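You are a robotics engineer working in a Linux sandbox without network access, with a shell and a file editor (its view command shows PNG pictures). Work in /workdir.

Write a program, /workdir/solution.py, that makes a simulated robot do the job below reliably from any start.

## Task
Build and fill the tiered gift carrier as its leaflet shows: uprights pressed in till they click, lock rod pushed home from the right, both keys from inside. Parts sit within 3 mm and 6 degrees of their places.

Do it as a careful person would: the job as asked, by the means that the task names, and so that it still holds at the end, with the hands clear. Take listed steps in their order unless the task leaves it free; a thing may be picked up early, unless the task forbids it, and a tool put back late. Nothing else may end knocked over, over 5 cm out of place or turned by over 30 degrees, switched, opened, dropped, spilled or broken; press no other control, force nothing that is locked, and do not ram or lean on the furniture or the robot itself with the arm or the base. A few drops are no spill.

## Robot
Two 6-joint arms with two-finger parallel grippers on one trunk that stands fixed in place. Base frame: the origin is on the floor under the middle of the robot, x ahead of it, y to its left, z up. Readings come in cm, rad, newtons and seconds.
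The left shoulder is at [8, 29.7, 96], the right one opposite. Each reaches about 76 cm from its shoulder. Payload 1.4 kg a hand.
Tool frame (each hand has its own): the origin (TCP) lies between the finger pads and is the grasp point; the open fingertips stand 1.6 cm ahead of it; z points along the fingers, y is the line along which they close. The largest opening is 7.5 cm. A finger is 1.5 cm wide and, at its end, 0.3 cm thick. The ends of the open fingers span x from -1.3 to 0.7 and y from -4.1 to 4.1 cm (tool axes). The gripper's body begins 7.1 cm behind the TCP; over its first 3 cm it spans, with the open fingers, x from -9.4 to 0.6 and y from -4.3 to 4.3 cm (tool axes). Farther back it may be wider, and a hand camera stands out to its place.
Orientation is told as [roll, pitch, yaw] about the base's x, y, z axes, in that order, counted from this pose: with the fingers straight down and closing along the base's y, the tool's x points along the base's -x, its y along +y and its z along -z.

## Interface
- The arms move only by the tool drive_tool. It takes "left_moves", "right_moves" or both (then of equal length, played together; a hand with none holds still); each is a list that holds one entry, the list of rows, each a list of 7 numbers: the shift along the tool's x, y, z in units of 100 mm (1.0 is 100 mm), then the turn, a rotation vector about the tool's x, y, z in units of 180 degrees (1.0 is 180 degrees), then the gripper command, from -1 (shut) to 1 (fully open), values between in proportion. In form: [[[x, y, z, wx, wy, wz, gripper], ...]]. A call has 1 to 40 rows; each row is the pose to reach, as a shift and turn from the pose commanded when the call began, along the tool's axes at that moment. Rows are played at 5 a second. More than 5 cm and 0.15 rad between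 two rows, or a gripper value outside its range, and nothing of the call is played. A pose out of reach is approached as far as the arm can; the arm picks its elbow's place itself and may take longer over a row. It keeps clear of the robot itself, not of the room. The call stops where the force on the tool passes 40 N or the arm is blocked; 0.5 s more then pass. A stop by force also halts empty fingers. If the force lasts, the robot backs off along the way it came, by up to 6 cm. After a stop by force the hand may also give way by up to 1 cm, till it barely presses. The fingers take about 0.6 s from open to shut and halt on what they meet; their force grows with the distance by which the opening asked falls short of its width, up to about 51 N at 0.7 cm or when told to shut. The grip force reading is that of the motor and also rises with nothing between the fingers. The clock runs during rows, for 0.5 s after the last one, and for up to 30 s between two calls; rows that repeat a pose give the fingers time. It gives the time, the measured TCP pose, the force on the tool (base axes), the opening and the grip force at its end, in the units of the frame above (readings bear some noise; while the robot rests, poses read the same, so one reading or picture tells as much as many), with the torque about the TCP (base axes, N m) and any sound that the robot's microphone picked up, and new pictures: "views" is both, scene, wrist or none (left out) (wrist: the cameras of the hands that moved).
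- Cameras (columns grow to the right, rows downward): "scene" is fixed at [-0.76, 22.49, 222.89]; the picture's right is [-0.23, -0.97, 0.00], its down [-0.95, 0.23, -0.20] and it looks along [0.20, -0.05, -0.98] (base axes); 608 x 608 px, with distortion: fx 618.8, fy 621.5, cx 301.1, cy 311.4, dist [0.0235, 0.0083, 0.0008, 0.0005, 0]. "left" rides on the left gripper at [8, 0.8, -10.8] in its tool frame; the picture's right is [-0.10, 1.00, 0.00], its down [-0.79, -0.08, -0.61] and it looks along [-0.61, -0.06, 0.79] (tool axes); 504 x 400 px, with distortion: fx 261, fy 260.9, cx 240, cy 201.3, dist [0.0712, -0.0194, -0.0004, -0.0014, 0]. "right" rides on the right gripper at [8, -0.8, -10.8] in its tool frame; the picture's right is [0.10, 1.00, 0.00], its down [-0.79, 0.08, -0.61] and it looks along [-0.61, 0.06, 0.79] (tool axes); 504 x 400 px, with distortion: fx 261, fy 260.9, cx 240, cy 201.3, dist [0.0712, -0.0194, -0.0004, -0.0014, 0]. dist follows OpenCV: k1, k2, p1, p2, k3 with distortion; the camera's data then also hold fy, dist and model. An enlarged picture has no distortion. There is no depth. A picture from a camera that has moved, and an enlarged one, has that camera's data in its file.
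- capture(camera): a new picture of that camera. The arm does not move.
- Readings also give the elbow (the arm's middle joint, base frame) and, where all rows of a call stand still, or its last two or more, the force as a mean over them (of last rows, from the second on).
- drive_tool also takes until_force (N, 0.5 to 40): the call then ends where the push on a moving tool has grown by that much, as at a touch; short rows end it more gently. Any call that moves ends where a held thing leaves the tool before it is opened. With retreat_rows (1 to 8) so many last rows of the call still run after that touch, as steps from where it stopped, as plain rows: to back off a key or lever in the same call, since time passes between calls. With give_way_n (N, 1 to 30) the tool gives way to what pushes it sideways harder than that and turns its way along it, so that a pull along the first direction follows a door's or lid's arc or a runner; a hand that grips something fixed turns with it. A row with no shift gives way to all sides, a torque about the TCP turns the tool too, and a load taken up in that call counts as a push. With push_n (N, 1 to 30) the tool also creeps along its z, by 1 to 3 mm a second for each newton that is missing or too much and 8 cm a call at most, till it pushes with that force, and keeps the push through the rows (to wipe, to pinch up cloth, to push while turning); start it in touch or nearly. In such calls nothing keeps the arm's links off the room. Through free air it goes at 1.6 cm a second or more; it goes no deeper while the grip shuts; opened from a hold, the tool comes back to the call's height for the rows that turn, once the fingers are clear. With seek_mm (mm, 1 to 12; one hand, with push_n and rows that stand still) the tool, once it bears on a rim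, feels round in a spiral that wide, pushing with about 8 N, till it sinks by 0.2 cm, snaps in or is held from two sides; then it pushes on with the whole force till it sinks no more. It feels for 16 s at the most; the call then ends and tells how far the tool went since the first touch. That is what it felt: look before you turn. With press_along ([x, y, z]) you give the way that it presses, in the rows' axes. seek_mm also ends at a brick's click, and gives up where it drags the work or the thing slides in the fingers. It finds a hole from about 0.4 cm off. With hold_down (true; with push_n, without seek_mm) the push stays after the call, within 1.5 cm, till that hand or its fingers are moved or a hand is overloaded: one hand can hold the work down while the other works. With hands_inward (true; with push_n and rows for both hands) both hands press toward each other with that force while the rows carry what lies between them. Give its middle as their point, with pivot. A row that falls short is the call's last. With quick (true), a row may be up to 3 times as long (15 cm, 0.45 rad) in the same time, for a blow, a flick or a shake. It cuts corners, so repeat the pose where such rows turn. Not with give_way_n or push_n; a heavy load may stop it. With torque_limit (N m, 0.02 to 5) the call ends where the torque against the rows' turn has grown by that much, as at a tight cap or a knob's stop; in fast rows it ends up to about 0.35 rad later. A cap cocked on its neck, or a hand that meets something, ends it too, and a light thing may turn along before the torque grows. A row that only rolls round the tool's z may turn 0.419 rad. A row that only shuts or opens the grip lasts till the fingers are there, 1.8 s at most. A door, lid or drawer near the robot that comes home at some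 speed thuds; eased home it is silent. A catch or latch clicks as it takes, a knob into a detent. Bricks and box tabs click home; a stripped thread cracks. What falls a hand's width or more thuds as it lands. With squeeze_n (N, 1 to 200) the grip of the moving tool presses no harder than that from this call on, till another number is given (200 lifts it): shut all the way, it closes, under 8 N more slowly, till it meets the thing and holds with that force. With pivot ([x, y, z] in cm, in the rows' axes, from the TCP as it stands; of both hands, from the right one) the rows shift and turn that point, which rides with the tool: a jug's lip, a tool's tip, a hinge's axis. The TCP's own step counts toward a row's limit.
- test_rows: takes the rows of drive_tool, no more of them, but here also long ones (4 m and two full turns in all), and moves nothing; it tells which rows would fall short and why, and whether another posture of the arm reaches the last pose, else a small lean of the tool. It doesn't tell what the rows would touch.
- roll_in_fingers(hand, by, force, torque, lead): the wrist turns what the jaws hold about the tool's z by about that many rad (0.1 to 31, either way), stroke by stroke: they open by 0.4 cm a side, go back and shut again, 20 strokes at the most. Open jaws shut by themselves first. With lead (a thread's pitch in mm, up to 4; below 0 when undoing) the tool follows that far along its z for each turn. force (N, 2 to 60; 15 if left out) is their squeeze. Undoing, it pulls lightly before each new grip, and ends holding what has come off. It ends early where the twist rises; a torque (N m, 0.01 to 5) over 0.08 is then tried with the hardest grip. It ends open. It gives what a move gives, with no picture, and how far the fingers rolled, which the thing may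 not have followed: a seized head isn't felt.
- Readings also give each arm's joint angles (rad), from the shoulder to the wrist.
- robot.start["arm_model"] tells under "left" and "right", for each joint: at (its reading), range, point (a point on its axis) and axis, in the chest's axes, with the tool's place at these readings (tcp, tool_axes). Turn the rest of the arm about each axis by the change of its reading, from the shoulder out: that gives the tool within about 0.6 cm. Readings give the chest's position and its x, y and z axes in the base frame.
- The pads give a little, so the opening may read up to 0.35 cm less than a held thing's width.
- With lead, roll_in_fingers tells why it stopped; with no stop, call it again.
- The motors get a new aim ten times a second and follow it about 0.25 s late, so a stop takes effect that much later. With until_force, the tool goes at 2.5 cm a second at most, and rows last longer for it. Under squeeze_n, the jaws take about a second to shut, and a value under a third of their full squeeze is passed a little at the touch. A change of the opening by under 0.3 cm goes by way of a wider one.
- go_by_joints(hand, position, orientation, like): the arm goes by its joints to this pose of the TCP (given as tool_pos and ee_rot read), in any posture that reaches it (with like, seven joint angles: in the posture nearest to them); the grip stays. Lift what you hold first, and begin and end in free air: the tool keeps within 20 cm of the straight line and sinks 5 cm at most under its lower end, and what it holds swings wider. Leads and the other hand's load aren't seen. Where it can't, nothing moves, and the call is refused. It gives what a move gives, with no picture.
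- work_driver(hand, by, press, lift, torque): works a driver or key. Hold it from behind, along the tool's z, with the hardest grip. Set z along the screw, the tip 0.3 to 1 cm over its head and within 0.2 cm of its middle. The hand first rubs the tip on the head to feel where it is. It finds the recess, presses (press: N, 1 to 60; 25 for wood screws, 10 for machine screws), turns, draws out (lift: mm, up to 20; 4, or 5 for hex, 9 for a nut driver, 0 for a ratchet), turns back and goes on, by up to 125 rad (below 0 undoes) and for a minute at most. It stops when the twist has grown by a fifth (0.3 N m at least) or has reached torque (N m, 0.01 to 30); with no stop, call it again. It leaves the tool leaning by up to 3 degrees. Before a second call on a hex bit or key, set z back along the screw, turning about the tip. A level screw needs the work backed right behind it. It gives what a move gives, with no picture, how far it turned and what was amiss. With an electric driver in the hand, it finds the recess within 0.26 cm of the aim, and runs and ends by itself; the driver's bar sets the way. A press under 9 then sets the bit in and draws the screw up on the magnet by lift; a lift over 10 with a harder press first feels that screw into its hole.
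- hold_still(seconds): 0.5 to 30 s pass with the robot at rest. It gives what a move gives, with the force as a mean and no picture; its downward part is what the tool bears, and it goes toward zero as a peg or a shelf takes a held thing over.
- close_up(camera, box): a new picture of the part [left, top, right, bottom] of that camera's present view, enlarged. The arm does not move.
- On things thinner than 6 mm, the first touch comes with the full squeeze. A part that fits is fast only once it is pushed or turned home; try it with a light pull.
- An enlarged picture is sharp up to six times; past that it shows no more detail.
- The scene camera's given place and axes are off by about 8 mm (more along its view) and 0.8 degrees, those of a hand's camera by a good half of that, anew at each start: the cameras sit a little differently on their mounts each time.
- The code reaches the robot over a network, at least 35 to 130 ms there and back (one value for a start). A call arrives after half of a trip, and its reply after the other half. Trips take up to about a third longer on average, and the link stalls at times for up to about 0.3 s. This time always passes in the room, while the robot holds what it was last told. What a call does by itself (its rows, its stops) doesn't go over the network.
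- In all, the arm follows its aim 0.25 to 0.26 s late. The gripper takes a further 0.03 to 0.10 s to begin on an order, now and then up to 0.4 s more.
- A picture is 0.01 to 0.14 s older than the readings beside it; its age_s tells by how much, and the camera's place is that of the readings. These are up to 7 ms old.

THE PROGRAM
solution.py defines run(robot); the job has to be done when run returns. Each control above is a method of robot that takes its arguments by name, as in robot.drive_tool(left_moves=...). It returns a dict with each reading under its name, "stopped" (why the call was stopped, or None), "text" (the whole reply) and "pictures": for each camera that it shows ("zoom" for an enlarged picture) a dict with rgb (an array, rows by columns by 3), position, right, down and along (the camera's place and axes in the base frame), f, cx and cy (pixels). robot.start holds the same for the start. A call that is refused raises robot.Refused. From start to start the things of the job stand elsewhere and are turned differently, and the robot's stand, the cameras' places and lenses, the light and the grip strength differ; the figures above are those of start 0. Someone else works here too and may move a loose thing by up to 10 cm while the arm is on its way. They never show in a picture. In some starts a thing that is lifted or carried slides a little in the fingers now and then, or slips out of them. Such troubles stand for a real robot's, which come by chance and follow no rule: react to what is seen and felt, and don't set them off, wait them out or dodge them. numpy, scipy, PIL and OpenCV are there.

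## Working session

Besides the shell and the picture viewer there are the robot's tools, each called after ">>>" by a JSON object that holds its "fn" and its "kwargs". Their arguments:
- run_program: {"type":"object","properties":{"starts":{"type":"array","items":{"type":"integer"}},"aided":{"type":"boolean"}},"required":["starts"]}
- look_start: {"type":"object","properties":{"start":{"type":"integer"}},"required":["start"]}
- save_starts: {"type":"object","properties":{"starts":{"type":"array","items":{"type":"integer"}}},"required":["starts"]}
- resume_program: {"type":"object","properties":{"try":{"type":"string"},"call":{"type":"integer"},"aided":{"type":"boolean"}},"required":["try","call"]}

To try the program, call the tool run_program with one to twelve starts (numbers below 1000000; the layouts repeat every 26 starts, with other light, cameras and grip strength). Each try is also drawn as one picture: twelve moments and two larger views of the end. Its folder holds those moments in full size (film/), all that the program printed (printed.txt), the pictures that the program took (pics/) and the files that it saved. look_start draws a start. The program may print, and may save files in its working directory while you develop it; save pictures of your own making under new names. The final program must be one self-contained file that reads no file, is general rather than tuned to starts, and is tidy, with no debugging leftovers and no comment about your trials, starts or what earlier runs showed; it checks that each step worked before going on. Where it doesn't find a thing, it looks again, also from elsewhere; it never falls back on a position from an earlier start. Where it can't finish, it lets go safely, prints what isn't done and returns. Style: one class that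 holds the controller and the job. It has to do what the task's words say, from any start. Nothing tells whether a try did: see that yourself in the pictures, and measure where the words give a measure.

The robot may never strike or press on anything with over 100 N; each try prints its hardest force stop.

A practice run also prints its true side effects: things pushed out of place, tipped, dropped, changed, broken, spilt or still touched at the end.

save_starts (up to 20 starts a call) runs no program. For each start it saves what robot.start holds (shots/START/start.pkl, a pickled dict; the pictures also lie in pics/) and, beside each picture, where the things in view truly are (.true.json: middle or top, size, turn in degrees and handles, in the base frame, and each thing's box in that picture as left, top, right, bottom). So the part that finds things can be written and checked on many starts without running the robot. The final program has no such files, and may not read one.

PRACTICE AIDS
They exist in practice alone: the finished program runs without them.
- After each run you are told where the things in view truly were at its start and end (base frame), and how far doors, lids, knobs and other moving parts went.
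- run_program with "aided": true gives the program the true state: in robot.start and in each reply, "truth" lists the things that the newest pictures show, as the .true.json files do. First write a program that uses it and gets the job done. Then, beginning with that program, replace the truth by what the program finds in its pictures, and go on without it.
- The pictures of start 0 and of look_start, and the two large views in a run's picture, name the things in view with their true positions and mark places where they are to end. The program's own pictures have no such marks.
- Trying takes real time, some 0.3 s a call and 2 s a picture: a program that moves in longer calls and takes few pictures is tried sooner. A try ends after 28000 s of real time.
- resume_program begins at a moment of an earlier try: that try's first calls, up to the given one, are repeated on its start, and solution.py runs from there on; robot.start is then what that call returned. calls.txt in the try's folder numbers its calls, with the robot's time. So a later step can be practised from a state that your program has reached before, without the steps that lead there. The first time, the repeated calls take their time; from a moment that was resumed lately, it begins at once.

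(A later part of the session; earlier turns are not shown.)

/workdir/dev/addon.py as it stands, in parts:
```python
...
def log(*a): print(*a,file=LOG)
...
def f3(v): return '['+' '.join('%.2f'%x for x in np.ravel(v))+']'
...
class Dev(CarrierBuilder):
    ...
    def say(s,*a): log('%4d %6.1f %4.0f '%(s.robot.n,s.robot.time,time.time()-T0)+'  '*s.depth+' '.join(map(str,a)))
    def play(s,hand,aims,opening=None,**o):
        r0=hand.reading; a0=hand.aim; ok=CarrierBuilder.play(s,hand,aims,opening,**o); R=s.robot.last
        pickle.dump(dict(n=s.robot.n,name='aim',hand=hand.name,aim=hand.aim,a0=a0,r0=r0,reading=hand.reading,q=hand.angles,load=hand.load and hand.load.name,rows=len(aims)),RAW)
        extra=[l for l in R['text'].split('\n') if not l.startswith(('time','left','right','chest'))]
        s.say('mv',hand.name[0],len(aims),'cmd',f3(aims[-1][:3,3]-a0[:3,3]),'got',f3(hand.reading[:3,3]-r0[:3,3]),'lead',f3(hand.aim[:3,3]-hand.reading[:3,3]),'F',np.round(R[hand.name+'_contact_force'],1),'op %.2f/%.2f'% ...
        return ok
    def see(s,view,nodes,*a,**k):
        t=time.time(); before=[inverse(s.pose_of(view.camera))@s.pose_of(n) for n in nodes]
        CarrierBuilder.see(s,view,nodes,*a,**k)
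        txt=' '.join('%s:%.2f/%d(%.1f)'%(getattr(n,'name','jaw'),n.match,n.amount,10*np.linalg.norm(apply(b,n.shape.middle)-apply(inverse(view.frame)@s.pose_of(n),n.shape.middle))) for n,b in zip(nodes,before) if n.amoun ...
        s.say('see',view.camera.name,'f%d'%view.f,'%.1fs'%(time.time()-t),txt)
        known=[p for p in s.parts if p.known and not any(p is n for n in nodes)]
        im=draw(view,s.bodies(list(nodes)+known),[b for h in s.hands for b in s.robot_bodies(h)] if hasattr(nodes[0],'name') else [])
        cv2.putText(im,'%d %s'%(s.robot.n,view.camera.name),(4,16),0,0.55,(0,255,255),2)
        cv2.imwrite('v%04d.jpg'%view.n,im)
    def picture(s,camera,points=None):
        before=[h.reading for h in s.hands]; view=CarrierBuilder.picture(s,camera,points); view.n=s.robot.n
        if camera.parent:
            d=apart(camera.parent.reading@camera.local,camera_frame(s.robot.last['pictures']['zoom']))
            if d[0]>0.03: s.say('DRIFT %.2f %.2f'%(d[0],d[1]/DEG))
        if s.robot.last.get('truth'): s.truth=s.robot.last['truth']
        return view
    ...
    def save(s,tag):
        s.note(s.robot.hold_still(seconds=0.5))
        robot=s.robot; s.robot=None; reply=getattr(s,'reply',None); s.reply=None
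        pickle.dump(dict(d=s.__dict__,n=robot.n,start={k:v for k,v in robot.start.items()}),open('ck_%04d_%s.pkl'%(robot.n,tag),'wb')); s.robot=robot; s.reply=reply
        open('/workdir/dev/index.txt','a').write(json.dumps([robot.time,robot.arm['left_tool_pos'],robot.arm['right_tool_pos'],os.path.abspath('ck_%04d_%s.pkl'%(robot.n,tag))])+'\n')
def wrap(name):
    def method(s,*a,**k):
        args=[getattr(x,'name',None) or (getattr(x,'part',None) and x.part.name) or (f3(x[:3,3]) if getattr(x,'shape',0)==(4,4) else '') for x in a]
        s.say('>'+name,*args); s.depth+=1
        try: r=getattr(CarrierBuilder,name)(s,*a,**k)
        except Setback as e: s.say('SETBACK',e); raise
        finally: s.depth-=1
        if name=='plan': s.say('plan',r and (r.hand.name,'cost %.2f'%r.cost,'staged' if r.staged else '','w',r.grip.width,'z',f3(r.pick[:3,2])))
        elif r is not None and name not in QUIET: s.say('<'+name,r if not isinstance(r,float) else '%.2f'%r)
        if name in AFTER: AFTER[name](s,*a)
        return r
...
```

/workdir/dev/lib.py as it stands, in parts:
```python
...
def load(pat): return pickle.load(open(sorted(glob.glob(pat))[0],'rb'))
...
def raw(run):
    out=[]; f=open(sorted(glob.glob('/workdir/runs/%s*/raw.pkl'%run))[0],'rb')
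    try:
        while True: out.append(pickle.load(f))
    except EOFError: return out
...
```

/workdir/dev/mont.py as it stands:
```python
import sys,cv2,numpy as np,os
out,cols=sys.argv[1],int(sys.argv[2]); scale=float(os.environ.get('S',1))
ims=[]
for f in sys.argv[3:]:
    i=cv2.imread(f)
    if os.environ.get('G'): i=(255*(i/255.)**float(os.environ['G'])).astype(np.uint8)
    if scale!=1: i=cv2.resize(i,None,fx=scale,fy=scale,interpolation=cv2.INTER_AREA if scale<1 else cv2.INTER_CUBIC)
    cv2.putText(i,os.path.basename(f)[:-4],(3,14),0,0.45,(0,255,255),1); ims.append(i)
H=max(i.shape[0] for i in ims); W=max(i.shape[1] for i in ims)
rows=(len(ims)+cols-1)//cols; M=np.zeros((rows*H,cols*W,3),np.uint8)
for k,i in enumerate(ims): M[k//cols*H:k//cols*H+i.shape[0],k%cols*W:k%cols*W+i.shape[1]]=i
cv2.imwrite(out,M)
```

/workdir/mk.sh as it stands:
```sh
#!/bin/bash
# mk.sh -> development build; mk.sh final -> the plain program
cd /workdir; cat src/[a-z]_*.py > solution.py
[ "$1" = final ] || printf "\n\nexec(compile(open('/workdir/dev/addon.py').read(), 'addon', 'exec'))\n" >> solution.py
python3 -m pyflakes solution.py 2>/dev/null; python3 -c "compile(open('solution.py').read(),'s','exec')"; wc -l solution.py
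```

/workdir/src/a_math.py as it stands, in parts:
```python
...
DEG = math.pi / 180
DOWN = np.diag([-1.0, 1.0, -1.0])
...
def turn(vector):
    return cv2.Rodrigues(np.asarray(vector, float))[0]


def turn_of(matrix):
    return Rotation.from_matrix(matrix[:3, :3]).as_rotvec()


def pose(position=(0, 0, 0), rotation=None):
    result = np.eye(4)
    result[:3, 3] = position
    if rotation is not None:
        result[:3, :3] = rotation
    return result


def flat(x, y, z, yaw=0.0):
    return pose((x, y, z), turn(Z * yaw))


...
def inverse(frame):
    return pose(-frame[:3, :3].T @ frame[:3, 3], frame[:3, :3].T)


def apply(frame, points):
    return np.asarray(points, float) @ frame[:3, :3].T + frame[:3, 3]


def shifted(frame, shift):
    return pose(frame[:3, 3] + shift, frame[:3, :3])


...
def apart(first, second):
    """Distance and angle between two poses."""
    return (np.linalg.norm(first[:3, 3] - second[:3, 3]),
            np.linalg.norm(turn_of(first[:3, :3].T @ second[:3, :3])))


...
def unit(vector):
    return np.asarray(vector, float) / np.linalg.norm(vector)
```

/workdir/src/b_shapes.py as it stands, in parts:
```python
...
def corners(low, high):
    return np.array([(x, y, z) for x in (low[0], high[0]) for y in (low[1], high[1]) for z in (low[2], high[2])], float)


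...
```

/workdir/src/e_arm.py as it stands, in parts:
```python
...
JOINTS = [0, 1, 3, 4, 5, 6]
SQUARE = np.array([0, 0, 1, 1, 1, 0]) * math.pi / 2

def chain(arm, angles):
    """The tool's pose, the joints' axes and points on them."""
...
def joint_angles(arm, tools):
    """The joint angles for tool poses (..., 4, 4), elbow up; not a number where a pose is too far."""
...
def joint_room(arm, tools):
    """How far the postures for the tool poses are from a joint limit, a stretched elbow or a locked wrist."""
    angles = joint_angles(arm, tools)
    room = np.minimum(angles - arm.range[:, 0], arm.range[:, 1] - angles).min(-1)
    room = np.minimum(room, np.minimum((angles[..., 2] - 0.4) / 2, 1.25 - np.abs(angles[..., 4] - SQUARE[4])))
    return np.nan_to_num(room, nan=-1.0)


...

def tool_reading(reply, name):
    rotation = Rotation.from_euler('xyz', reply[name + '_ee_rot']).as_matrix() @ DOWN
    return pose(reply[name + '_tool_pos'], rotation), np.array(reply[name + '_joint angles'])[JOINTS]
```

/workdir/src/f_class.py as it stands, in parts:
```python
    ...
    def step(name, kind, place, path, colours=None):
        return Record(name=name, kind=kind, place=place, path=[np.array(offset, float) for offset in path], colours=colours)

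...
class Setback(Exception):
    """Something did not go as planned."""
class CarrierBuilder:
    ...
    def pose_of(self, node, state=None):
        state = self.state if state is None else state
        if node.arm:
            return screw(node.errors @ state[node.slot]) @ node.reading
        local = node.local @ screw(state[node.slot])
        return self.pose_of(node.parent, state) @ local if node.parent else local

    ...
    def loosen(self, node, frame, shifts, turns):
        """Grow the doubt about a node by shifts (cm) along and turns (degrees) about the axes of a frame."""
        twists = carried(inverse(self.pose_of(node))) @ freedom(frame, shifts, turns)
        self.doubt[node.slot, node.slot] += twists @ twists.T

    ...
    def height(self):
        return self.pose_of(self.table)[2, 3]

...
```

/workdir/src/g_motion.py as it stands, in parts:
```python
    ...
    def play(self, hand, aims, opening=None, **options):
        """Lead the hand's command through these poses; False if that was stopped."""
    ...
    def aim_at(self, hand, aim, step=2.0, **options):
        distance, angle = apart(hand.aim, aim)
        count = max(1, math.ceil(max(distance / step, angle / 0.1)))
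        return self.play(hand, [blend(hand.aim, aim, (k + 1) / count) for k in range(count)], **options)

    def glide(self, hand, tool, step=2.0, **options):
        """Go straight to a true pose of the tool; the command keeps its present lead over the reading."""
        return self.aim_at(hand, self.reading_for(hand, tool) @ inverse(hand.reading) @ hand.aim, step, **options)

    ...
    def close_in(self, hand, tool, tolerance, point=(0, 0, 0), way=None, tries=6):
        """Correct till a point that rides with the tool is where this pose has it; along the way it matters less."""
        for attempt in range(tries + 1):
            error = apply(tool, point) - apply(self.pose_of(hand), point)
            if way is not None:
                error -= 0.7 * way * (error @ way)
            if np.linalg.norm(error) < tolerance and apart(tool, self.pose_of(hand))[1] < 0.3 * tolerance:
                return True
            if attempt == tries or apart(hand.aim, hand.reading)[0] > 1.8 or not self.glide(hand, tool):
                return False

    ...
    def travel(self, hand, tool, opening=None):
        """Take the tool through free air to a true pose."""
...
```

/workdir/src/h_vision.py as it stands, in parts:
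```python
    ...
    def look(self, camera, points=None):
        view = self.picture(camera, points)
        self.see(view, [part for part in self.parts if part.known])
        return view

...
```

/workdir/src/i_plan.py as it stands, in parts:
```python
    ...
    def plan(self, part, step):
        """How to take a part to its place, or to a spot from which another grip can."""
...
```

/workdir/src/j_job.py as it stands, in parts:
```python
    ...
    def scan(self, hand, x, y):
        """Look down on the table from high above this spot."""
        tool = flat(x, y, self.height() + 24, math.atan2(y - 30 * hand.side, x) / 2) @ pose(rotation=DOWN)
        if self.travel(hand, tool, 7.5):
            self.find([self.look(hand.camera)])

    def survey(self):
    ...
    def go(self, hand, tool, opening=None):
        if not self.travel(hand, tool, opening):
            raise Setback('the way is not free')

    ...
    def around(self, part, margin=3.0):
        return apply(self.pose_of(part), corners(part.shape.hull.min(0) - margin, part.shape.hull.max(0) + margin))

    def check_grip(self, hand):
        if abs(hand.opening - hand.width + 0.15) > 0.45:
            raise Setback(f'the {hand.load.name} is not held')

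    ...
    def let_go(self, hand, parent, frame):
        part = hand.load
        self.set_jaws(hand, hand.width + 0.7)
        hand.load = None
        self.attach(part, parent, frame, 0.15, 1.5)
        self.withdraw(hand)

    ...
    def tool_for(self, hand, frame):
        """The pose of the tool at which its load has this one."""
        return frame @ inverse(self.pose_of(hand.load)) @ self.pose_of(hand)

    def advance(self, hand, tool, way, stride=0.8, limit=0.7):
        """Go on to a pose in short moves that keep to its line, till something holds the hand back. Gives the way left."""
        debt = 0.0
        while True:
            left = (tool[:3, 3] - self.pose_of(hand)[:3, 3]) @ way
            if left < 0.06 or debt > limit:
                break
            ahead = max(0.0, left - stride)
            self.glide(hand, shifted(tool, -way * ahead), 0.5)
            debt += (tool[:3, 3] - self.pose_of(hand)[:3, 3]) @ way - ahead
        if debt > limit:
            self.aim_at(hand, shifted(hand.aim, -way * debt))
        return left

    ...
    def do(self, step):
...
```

View /workdir/tmp/a.png

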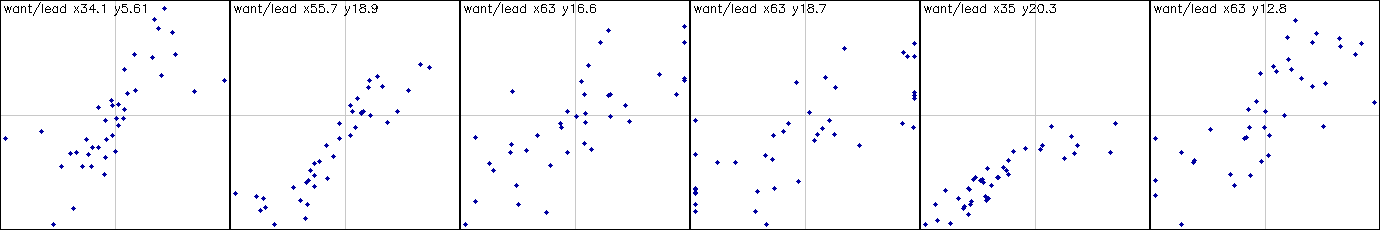

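```bash
cd /workdir
python3 - <<'EOF'
p='/workdir/src/j_job.py'; s=open(p).read()
a=s.index("    def advance("); b=s.index("    def do(")
s=s[:a]+'''    def advance(self, hand, tool, way, point=(0, 0, 0), slack=0.15, press=1.0, patience=14):
        """Go on to a pose in moves that keep a point on its line, and tell how much of the way is left.

        The command leads by `press` at the most. Where the hand is held back, it slides about under that light push.
        """
        def way_left():
            return (apply(tool, point) - apply(self.pose_of(hand), point)) @ way

        start = left = least = way_left()
        aside = np.linalg.svd(way[None])[2][1:]
        lead, stalls = 0.0, 0
        while left > slack and stalls < patience:
            stride = min(left, 3.0, 0.35 + start - left) if lead < 0.4 else min(left, 0.35, press - lead)
            offset = 0.05 * max(0, stalls - 3) * np.array([math.cos(1.9 * stalls), math.sin(1.9 * stalls)]) @ aside
            if not self.glide(hand, shifted(tool, offset - way * (left - stride)), 0.8):
                return way_left()
            lead, left = max(0.0, lead + stride - left + way_left()), way_left()
            stalls, least = (0, left) if left < least - 0.2 else (stalls + 1, least)
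        if lead > 0.5:
            self.aim_at(hand, shifted(hand.aim, -way * (lead - 0.3)))
        return left

    def nose(self, hand, place, way):
        """The corners of the load that go first, in the tool's frame."""
        hull = hand.load.shape.hull
        depths = hull @ (place[:3, :3].T @ way)
        return apply(inverse(self.pose_of(hand)) @ self.pose_of(hand.load), hull[depths > depths.max() - 0.6])

    def line_up(self, hand, place, way, tolerance):
        """Bring the load to a pose in the base's frame, looking and correcting in turn."""
        heading = self.pose_of(self.base)[:3, :3] @ way
        for _ in range(3):
            nose = self.nose(hand, place, way)
            tool = self.tool_for(hand, self.pose_of(self.base) @ place)
            self.close_in(hand, tool, tolerance, nose.mean(0), heading)
            spot = apply(self.pose_of(hand), nose)
            focus = corners(spot.min(0) - 5, spot.max(0) + 5)
            self.look(hand.camera, focus)
            self.look(self.scene, focus)
            change = apply(self.tool_for(hand, self.pose_of(self.base) @ place), nose) - apply(tool, nose)
            if np.linalg.norm(change, axis=1).max() < 1.5 * tolerance:
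                return

    def snap_in(self, hand, force):
        """Feel for the mortise and press till it clicks."""
        self.play(hand, [hand.aim] * 3, push_n=force, seek_mm=5, press_along=(self.pose_of(hand)[:3, :3].T @ -Z).tolist())
        return any(sound in str(self.reply.get('heard')) for sound in ('snap', 'click'))

    def shaken(self, hand):
        """After a touch, the base may have moved on the table and the load in the jaws."""
        self.loosen(self.base, self.pose_of(self.base), (0.15, 0.15, 0), (0, 0, 0.7))
        if hand.load:
            self.loosen(hand.load, self.pose_of(hand), (0.1, 0.02, 0.1), (0.3, 2, 0.3))

    def insert(self, plan, step):
        hand, part, path = plan.hand, plan.part, plan.path
        self.go(hand, self.tool_for(hand, self.pose_of(self.base) @ path[0]))
        self.check_grip(hand)
        self.shaken(hand)
        way = unit(path[-1][:3, 3] - path[-2][:3, 3])
        self.line_up(hand, path[0], way, 0.4)
        for gate, goal in zip(path[1:], path[2:]):
            for attempt in range(4):
                self.line_up(hand, gate, way, 0.15)
                base = self.pose_of(self.base)
                if step.kind == 'upright':
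                    home = self.snap_in(hand, 20 + 3 * attempt)
                else:
                    home = self.advance(hand, self.tool_for(hand, base @ goal), base[:3, :3] @ way, self.nose(hand, goal, way).mean(0)) < 0.3
                self.shaken(hand)
                if home:
                    break
            else:
                raise Setback(f'the {step.name} does not go in')
        self.let_go(hand, self.base, self.pose_of(self.base) @ path[-1])
        self.look(hand.camera, self.around(part))
        self.look(self.scene, self.around(part))

'''+s[b:]
s=s.replace('''        tool = flat(x, y, self.height() + 24, math.atan2(y - 30 * hand.side, x) / 2) @ pose(rotation=DOWN)
        if self.travel(hand, tool, 7.5):
''','''        spot = flat(x, y, self.height() + 22, math.atan2(y - 30 * hand.side, x) / 2)
        tools = np.array([spot @ pose(rotation=turn(-Y * tilt * DEG) @ DOWN) for tilt in range(0, 41, 10)])
        if self.travel(hand, tools[np.minimum(joint_room(hand.arm, tools), 0.1).argmax()], 7.5):
''')
open(p,'w').write(s)
p='/workdir/src/g_motion.py'; s=open(p).read()
s=s.replace("tries=6","tries=4").replace("apart(hand.aim, hand.reading)[0] > 1.8","apart(hand.aim, hand.reading)[0] > 2.5")
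s=s.replace("[1] < 0.3 * tolerance","[1] < 0.12 * tolerance")
open(p,'w').write(s)
p='/workdir/dev/addon.py'; s=open(p).read()
s=s.replace("            if d[0]>0.03: s.say('DRIFT","            if d[0]>0.35: s.say('DRIFT")
s=s.replace("""o or '',' | '.join(extra))""","""','.join(o),' | '.join(extra)[:170],s.off(hand))""")
s=s.replace("""    def see(s,""","""    def off(s,hand):
        a=getattr(s,'adv',None)
        if not a: return ''
        tool,point=a; B=s.pose_of(s.base)[:3,:3].T
        return 'nose'+f3(B@(apply(s.pose_of(hand),point)-apply(tool,point)))+f3(B@turn_of(s.pose_of(hand)[:3,:3]@tool[:3,:3].T)/DEG)
    def see(s,""")
s=s.replace("""        try: r=getattr(CarrierBuilder,name)(s,*a,**k)""","""        if name=='advance': s.adv=(a[1],a[3] if len(a)>3 else (0,0,0))
        try: r=getattr(CarrierBuilder,name)(s,*a,**k)""").replace("finally: s.depth-=1","finally:\n            s.depth-=1\n            if name=='advance': s.adv=None")
open(p,'w').write(s)
EOF
cat > dev/conf.py <<'EOF'
WRAP='survey overview scan take plan withdraw let_go set_down advance line_up insert do park travel find'.split()
STOP=5
def main(c):
    if c.done<0: c.survey(); c.done=0; c.save('survey')
    while c.done<min(STOP,len(c.steps)):
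        c.do(c.steps[c.done]); c.done+=1; c.save('s%d'%c.done)
EOF
cat > lg <<'EOF'
#!/bin/bash
# lg [run] from to : compact log
r=$(ls -d /workdir/runs/$1* | tail -1); awk -v a=${2:-0} -v b=${3:-99999} '($1+0>=a && $1+0<=b) || $1+0==0' $r/log.txt | sed -E 's/^ *([0-9]+) +[0-9.]+ +([0-9]+) +/\1 /; s/ +/ /g; s/0\.([0-9][0-9])/.\1/g' | cut -c1-${W:-210}
EOF
chmod +x lg; ./mk.sh
```

```text
1452 solution.py
```

>>> {"fn": "resume_program", "kwargs": {"try": "011_start1", "call": 19, "aided": true}}

```text
start 1: the program ran to its end; ended at 180 s after 38 calls; force stops 0; side effects: wk side0 is still touched; picture: runs/014_start1/film.png
truly, at the start (base frame, cm): carrier base middle [45.4, -11.0, 75.2], turned -87.0 degrees; round-welled tray middle [43.4, 13.0, 76.2], turned -87.0 degrees; slotted tray middle [45.7, -32.9, 76.2], turned 1.0 degrees; little tea tin middle [44.9, 29.5, 75.3], turned -175.0 degrees; little tea tin middle [39.8, 39.4, 75.3], turned -145.0 degrees; little tea tin middle [32.3, 14.2, 75.3], turned -136.0 degrees; little tea tin middle [65.3, 34.8, 75.3], turned -110.0 degrees; wrapped tea finger middle [44.3, -49.9, 75.1], turned -156.0 degrees; wrapped tea finger middle [45.4, -60.3, 75.1], turned -60.0 degrees; wrapped tea finger middle [51.8, -48.3, 75.1], turned -8.0 degrees; carrier lid middle [59.1, 15.5, 75.7], turned -82.0 degrees; lock rod middle [59.7, -37.0, 74.5], turned -86.0 degrees; carrier handle bar middle [59.5, -8.3, 74.6], turned -89.0 degrees; brass handle key middle [36.8, -43.0, 74.8], turned -28.0 degrees; brass handle key middle [29.1, -47.7, 74.8], turned -33.0 degrees; carrier upright middle [31.6, -1.3, 74.6], turned -83.0 degrees
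truly, at the end (base frame, cm): carrier base middle [44.9, -10.9, 75.2], turned -87.0 degrees; round-welled tray middle [43.4, 13.0, 76.2], turned -87.0 degrees; slotted tray middle [45.7, -32.9, 76.2], turned 1.0 degrees; little tea tin middle [44.9, 29.5, 75.3], turned -175.0 degrees; little tea tin middle [39.8, 39.4, 75.3], turned -145.0 degrees; little tea tin middle [32.3, 14.2, 75.3], turned -136.0 degrees; little tea tin middle [65.3, 34.8, 75.3], turned -110.0 degrees; wrapped tea finger middle [44.3, -49.9, 75.1], turned -156.0 degrees; wrapped tea finger middle [45.4, -60.3, 75.1], turned -60.0 degrees; wrapped tea finger middle [51.8, -48.3, 75.1], turned -8.0 degrees; carrier lid middle [59.1, 15.5, 75.7], turned -82.0 degrees; lock rod middle [59.7, -37.0, 74.5], turned -86.0 degrees; carrier handle bar middle [59.5, -8.3, 74.6], turned -89.0 degrees; carrier upright middle [44.9, -1.2, 85.2], turned 92.0 degrees; carrier upright middle [33.2, -23.6, 74.6], turned -87.0 degrees; leaflet middle [80.0, 10.3, 87.3], turned -92.0 degrees
Traceback (most recent call last):
  File "addon", line 92, in run
  File "<string>", line 6, in main
  File "addon", line 63, in method
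  File "solution.py", line 1439, in do
    return self.insert(plan, step)
           ~~~~~~~~~~~^^^^^^^^^^^^
  File "addon", line 63, in method
  File "solution.py", line 1426, in insert
    raise Setback(f'the {step.name} does not go in')
<run_path>.Setback: the left upright does not go in
```

```bash
cd /workdir; ./lg 014 | grep -v -e '>park' -e '>travel' -e '>plan' | grep -e DONE -e SETB -e nose -e heard -e '>do' -e plan -e off -e Error
```

```text
19 >do left upright
19 plan ('right', 'cost .69', '', 'w', 3.6, 'z', '[-.09 .62 -.78]')
19 plan ('right', 'cost .82', '', 'w', 3.6, 'z', '[-.04 .59 -.81]')
36 off [.22 .25 .01][.72 -.00 .88] held [-5.06 -.07 5.60][-161.89 .09 -77.24]
39 off [.04 -.14 .13][-.42 -.01 .29] held [-5.06 -.07 5.60][-161.90 .21 -77.24]
46 off [.01 -.50 -.34][.25 1.49 -.38] held [-5.14 -.03 5.57][-161.65 .16 -78.29]
51 off [.27 -.56 -.44][.00 2.76 -2.32] held [-5.34 -.02 5.42][-16.45 .22 -8.94]
56 off [.33 -.60 -.45][-.42 5.37 -1.38] held [-5.53 -.01 5.16][-158.61 .24 -84.60]
57 SETBACK the left upright does not go in
57 SETBACK the left upright does not go in
 return self.insert(plan, step)
```

```bash
cd /workdir; W=330 ./lg 014 33 57 | head -50; python3 -c "
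exec(open('dev/lib.py').read())
for e in raw('014'):
    if e['name']=='drive_tool' and e['r']['stopped']: print(e['n'],e['r']['time'],e['r']['stopped'],e['r'].get('right_mean force'))
"; cd runs/014_start1; S=0.7 python3 ../../dev/mont.py ../../tmp/a.png 3 v0038.jpg v0039.jpg v0046.jpg
```

```text
resumed /workdir/runs/011_start1/ck_0019_survey.pkl
34 mv r 33 cmd [13.50 -3.20 7.82] got [13.53 -2.87 8.26] lead [.19 -.04 .10] F [-3.2 0.2 -0.3] op 3.49/.00 
34 >line_up right [-8.70 .00 4.80] 
35 see right f492 0.2s base:.93/87(3.4) upright:.95/106(0.3) round:.99/43(4.5) lid:.96/75(4.9)
36 see scene f2890 0.4s base:.88/264(0.7) upright:.73/110(1.3) round:.93/198(0.3) bar:.97/128(0.2)
36 off [.22 .25 .01][.72 -.00 .88] held [-5.06 -.07 5.60][-161.89 .09 -77.24]
36 >line_up right [-8.70 .00 3.35] 
37 mv r 1 cmd [.17 -.21 -1.44] got [.22 -.10 -1.33] lead [.14 -.15 -.01] F [-1.2 -0.1 -0.8] op 3.49/.00 
38 see right f494 0.2s base:.96/94(1.1) upright:.97/106(0.0) round:.96/38(0.8) lid:.93/59(0.8)
39 see scene f2929 0.1s base:.89/270(0.1) upright:.78/92(0.3) round:.93/196(0.0) bar:.98/126(0.1)
39 off [.04 -.14 .13][-.42 -.01 .29] held [-5.06 -.07 5.60][-161.90 .21 -77.24]
40 mv r 3 cmd [.00 .00 .00] got [.22 .66 -1.00] lead [-.08 -.81 .99] F [-1. 0. 8.8] op 3.49/.00 push_n,seek_mm,press_along the right tool went since the first touch: [.04, 0.8, -.27] 
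40 >line_up right [-8.70 .00 3.35] 
41 mv r 2 cmd [-.25 -.55 1.00] got [.11 .19 .34] lead [-.44 -1.55 1.65] F [0.7 2.4 5.9] op 3.49/.00 
42 mv r 1 cmd [-.37 -.88 .57] got [-.42 -1.01 .02] lead [-.39 -1.42 2.20] F [0.5 2.4 3.8] op 3.49/.00 
43 see right f501 0.2s base:.89/98(7.4) upright:.97/105(0.6) round:.73/32(4.0) lid:.88/46(4.7)
44 see scene f2941 0.1s base:.66/224(0.3) upright:.75/90(0.6) round:.94/189(0.1) bar:.97/117(0.1)
45 see right f501 0.1s base:.94/99(0.2) upright:.96/103(0.0) round:.73/29(0.2) lid:.90/44(0.1)
46 see scene f2941 0.1s base:.67/223(0.1) upright:.76/90(0.1) round:.93/194(0.0) bar:.98/119(0.0)
46 off [.01 -.50 -.34][.25 1.49 -.38] held [-5.14 -.03 5.57][-161.65 .16 -78.29]
47 mv r 3 cmd [.00 .00 .00] got [-.08 .78 -.04] lead [-.31 -2.20 2.24] F [-0.5 -3.8 11.4] op 3.49/.00 push_n,seek_mm,press_along the right tool went since the first touch: [.04, .39, -.02] 
47 >line_up right [-8.70 .00 3.35] 
48 see right f516 0.2s base:.87/91(3.5) upright:.98/104(0.7) round:.94/45(2.2) lid:.94/46(2.4)
49 see scene f2957 0.1s base:.85/215(0.2) upright:.34/88(0.2) round:.93/208(0.0) bar:.98/114(0.0)
50 see right f516 0.1s base:.86/91(0.1) upright:.96/102(0.0) round:.94/41(0.1) lid:.96/41(0.1)
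51 see scene f2970 0.1s base:.84/217(0.0) upright:.31/88(0.0) round:.93/195(0.0) bar:.97/117(0.0)
51 off [.27 -.56 -.44][.00 2.76 -2.32] held [-5.34 -.02 5.42][-16.45 .22 -8.94]
52 mv r 3 cmd [.00 .00 .00] got [-.08 .46 -.01] lead [-.23 -2.66 2.25] F [ 0.3 -4.4 11.4] op 3.49/.00 push_n,seek_mm,press_along the right tool went since the first touch: [-.04, .42, -.02] 
52 >line_up right [-8.70 .00 3.35] 
53 see right f506 0.3s base:.87/87(1.0) upright:.96/104(0.5) round:.91/48(0.2) lid:.47/53(0.2)
54 see scene f2941 0.1s base:.88/241(0.5) upright:.22/68(0.1) round:.92/211(0.1) bar:.97/119(0.0)
55 see right f503 0.1s base:.85/88(0.0) upright:.95/102(0.1) round:.94/43(0.1) lid:.55/46(0.1)
56 see scene f2955 0.1s base:.92/245(0.1) upright:.25/68(0.0) round:.94/199(0.1) bar:.97/117(0.1)
56 off [.33 -.60 -.45][-.42 5.37 -1.38] held [-5.53 -.01 5.16][-158.61 .24 -84.60]
57 mv r 3 cmd [.00 .00 .00] got [.00 .16 -.02] lead [-.23 -2.82 2.27] F [-0.3 -5.9 10.6] op 3.49/.00 push_n,seek_mm,press_along the right tool went since the first touch: [-.01, .14, -.01] 
57 SETBACK the left upright does not go in
57 SETBACK the left upright does not go in
Traceback (most recent call last):
 File "addon", line 92, in run
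 File "<string>", line 6, in main
 File "addon", line 63, in method
 File "solution.py", line 1439, in do
 return self.insert(plan, step)
 ~~~~~~~~~~~^^^^^^^^^^^^
 File "addon", line 63, in method
 File "solution.py", line 1426, in insert
 raise Setback(f'the {step.name} does not go in')
<run_path>.Setback: the left upright does not go in
```

View /workdir/tmp/a.png

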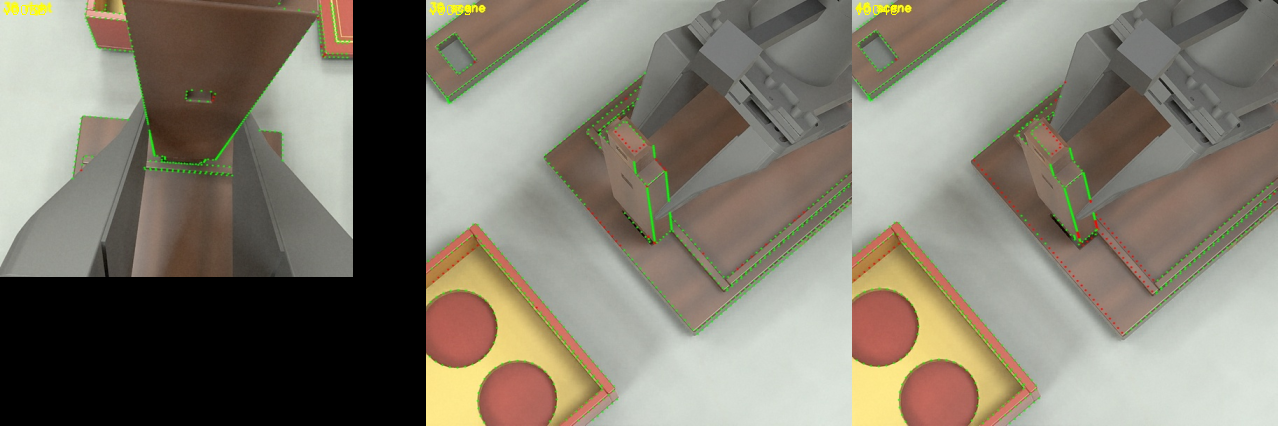

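```bash
cd /workdir; python3 -c "
exec(open('dev/lib.py').read())
for e in raw('014'):
    if e['name']=='drive_tool' and e['n'] in (37,40,41): print(e['n'],[l for l in e['r']['text'].split('\n') if not l.startswith(('left','chest'))])
"
```

```text
37 ['time: 106.9', 'right_tool_pos: [44.87, -3.22, 85.46]', 'right_ee_rot: [0.058, 0.906, -1.462]', 'right_contact_force: [-1.2, -0.1, -0.8]', 'right_ft_torque: [-0.01, -0.03, 0.03]', 'right_opening: 3.49', 'right_grasp_force: 50.2', 'right_joint angles: [0.271, 0.735, 0.0, 1.775, 0.34, 0.698, 1.897]', 'right_elbow: [24.99, -24.71, 115.6]', "right joints allow a turn about the tool's z of: [0.0, -4.014]"]
40 ['time: 125.5', 'right_tool_pos: [45.09, -2.56, 84.46]', 'right_ee_rot: [0.234, 1.037, -1.276]', 'right_contact_force: [-1.0, 0.0, 8.8]', 'right_mean force: [-0.85, -1.61, 7.15]', 'right_ft_torque: [0.13, -0.02, 0.01]', 'right_opening: 3.49', 'right_grasp_force: 50.2', 'right_joint angles: [0.264, 0.82, 0.0, 1.801, 0.126, 0.565, 1.894]', 'right_elbow: [26.61, -24.41, 114.01]', "right joints allow a turn about the tool's z of: [0.0, -4.014]", 'the right tool went since the first touch: [0.04, 0.8, -0.27]']
41 ['time: 126.5', 'right_tool_pos: [45.2, -2.37, 84.8]', 'right_ee_rot: [0.084, 0.913, -1.442]', 'right_contact_force: [0.7, 2.4, 5.9]', 'right_ft_torque: [0.32, -0.08, 0.05]', 'right_opening: 3.49', 'right_grasp_force: 50.1', 'right_joint angles: [0.288, 0.761, 0.0, 1.77, 0.283, 0.7, 1.923]', 'right_elbow: [25.39, -24.3, 115.09]', "right joints allow a turn about the tool's z of: [0.0, -4.189]"]
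```

```bash
cd /workdir; python3 - <<'EOF'
p='/workdir/src/e_arm.py'; s=open(p).read()
s=s.replace('''SQUARE = np''','''STIFFNESS = np.array([80, 80, 80, 11, 11, 11]) * 100.0
SQUARE = np''')
s=s.replace('''def tool_reading(''','''def bends(arm, angles, point, force):
    """How far the joints' commands must lead them to press with a force (N) at a point."""
    _, axes, points = chain(arm, angles)
    return (np.cross(point - points, force) * axes).sum(1) / STIFFNESS


def tool_reading(''')
open(p,'w').write(s)
p='/workdir/src/j_job.py'; s=open(p).read()
a=s.index("    def snap_in("); b=s.index("    def shaken(")
s=s[:a]+'''    def snap_in(self, hand, point, most=30):
        """Press down at a point that rides with the tool, ever harder, till it clicks; then ease off."""
        start, free, clicked = hand.reading, hand.aim, False
        for _ in range(most // 3):
            upright = pose(apply(hand.reading, point)) @ pose(rotation=start[:3, :3]) @ pose(-point)
            lead = joint_angles(hand.arm, hand.aim) + bends(hand.arm, hand.angles, apply(hand.reading, point), -3 * Z)
            lead += 0.5 * (joint_angles(hand.arm, upright) - joint_angles(hand.arm, hand.reading))
            if not self.aim_at(hand, chain(hand.arm, lead)[0], 0.6):
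                break
            clicked = any(sound in str(self.reply.get('heard')) for sound in ('snap', 'click'))
            if clicked:
                break
        self.aim_at(hand, hand.reading @ inverse(start) @ shifted(free, 0.4 * Z), 1.0)
        return clicked

'''+s[b:]
s=s.replace('''                if step.kind == 'upright':
                    home = self.snap_in(hand, 20 + 3 * attempt)
                else:
                    home = self.advance(hand, self.tool_for(hand, base @ goal), base[:3, :3] @ way, self.nose(hand, goal, way).mean(0)) < 0.3
''','''                point, slack = self.nose(hand, goal, way).mean(0), 0.45 if step.kind == 'upright' else 0.15
                home = self.advance(hand, self.tool_for(hand, base @ goal), base[:3, :3] @ way, point, slack) < 2 * slack
                if home and step.kind == 'upright':
                    home = self.snap_in(hand, point)
''')
open(p,'w').write(s)
EOF
sed -i 's/ advance line_up/ advance snap_in line_up/' dev/conf.py; ./mk.sh
```

```text
1469 solution.py
```

>>> {"fn": "resume_program", "kwargs": {"try": "011_start1", "call": 19, "aided": true}}

```text
start 1: the program ran to its end; ended at 388 s after 257 calls; force stops 0; side effects: wk tin2 is still touched; picture: runs/015_start1/film.png
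truly, at the start (base frame, cm): carrier base middle [45.4, -11.0, 75.2], turned -87.0 degrees; round-welled tray middle [43.4, 13.0, 76.2], turned -87.0 degrees; slotted tray middle [45.7, -32.9, 76.2], turned 1.0 degrees; little tea tin middle [44.9, 29.5, 75.3], turned -175.0 degrees; little tea tin middle [39.8, 39.4, 75.3], turned -145.0 degrees; little tea tin middle [32.3, 14.2, 75.3], turned -136.0 degrees; little tea tin middle [65.3, 34.8, 75.3], turned -110.0 degrees; wrapped tea finger middle [44.3, -49.9, 75.1], turned -156.0 degrees; wrapped tea finger middle [45.4, -60.3, 75.1], turned -60.0 degrees; wrapped tea finger middle [51.8, -48.3, 75.1], turned -8.0 degrees; carrier lid middle [59.1, 15.5, 75.7], turned -82.0 degrees; lock rod middle [59.7, -37.0, 74.5], turned -86.0 degrees; carrier handle bar middle [59.5, -8.3, 74.6], turned -89.0 degrees; brass handle key middle [36.8, -43.0, 74.8], turned -28.0 degrees; brass handle key middle [29.1, -47.7, 74.8], turned -33.0 degrees; carrier upright middle [31.6, -1.3, 74.6], turned -83.0 degrees
truly, at the end (base frame, cm): carrier base middle [45.5, -9.9, 75.2], turned -86.0 degrees; round-welled tray middle [45.6, -9.8, 78.1], turned -86.0 degrees; slotted tray middle [45.7, -32.9, 76.2], turned 1.0 degrees; little tea tin middle [44.9, 29.5, 75.3], turned -175.0 degrees; little tea tin middle [39.8, 39.4, 75.3], turned -145.0 degrees; little tea tin middle [49.1, -13.3, 79.7], turned 113.0 degrees; little tea tin middle [47.9, -6.1, 78.1], turned -91.0 degrees; wrapped tea finger middle [44.3, -49.9, 75.1], turned -156.0 degrees; wrapped tea finger middle [45.4, -60.3, 75.1], turned -60.0 degrees; wrapped tea finger middle [51.8, -48.3, 75.1], turned -8.0 degrees; carrier lid middle [59.1, 15.5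, 75.7], turned -82.0 degrees; lock rod middle [59.7, -37.0, 74.5], turned -86.0 degrees; carrier handle bar middle [59.5, -8.3, 74.6], turned -89.0 degrees; brass handle key middle [36.8, -43.0, 74.8], turned -28.0 degrees; brass handle key middle [29.1, -47.7, 74.8], turned -33.0 degrees; carrier upright middle [44.9, -1.2, 84.0], turned 94.0 degrees
49 45s left upright [0.07 -0.03 0.08][0.03 0.08 0.18]
78 88s right upright [-0.02 -0.03 0.05][-0.09 0.33 -0.24]
139 162s round-welled tray [-0.05 0.05 0.01][0.13 0.02 -0.24]
172 221s back left tin [0.22 0.00 0.20][-1.89 -6.48 -0.05]
Traceback (most recent call last):
  File "addon", line 92, in run
  File "<string>", line 6, in main
  File "addon", line 63, in method
  File "solution.py", line 1456, in do
    return self.insert(plan, step)
           ~~~~~~~~~~~^^^^^^^^^^^^
  File "addon", line 63, in method
  File "solution.py", line 1443, in insert
    raise Setback(f'the {step.name} does not go in')
<run_path>.Setback: the back right tin does not go in
```

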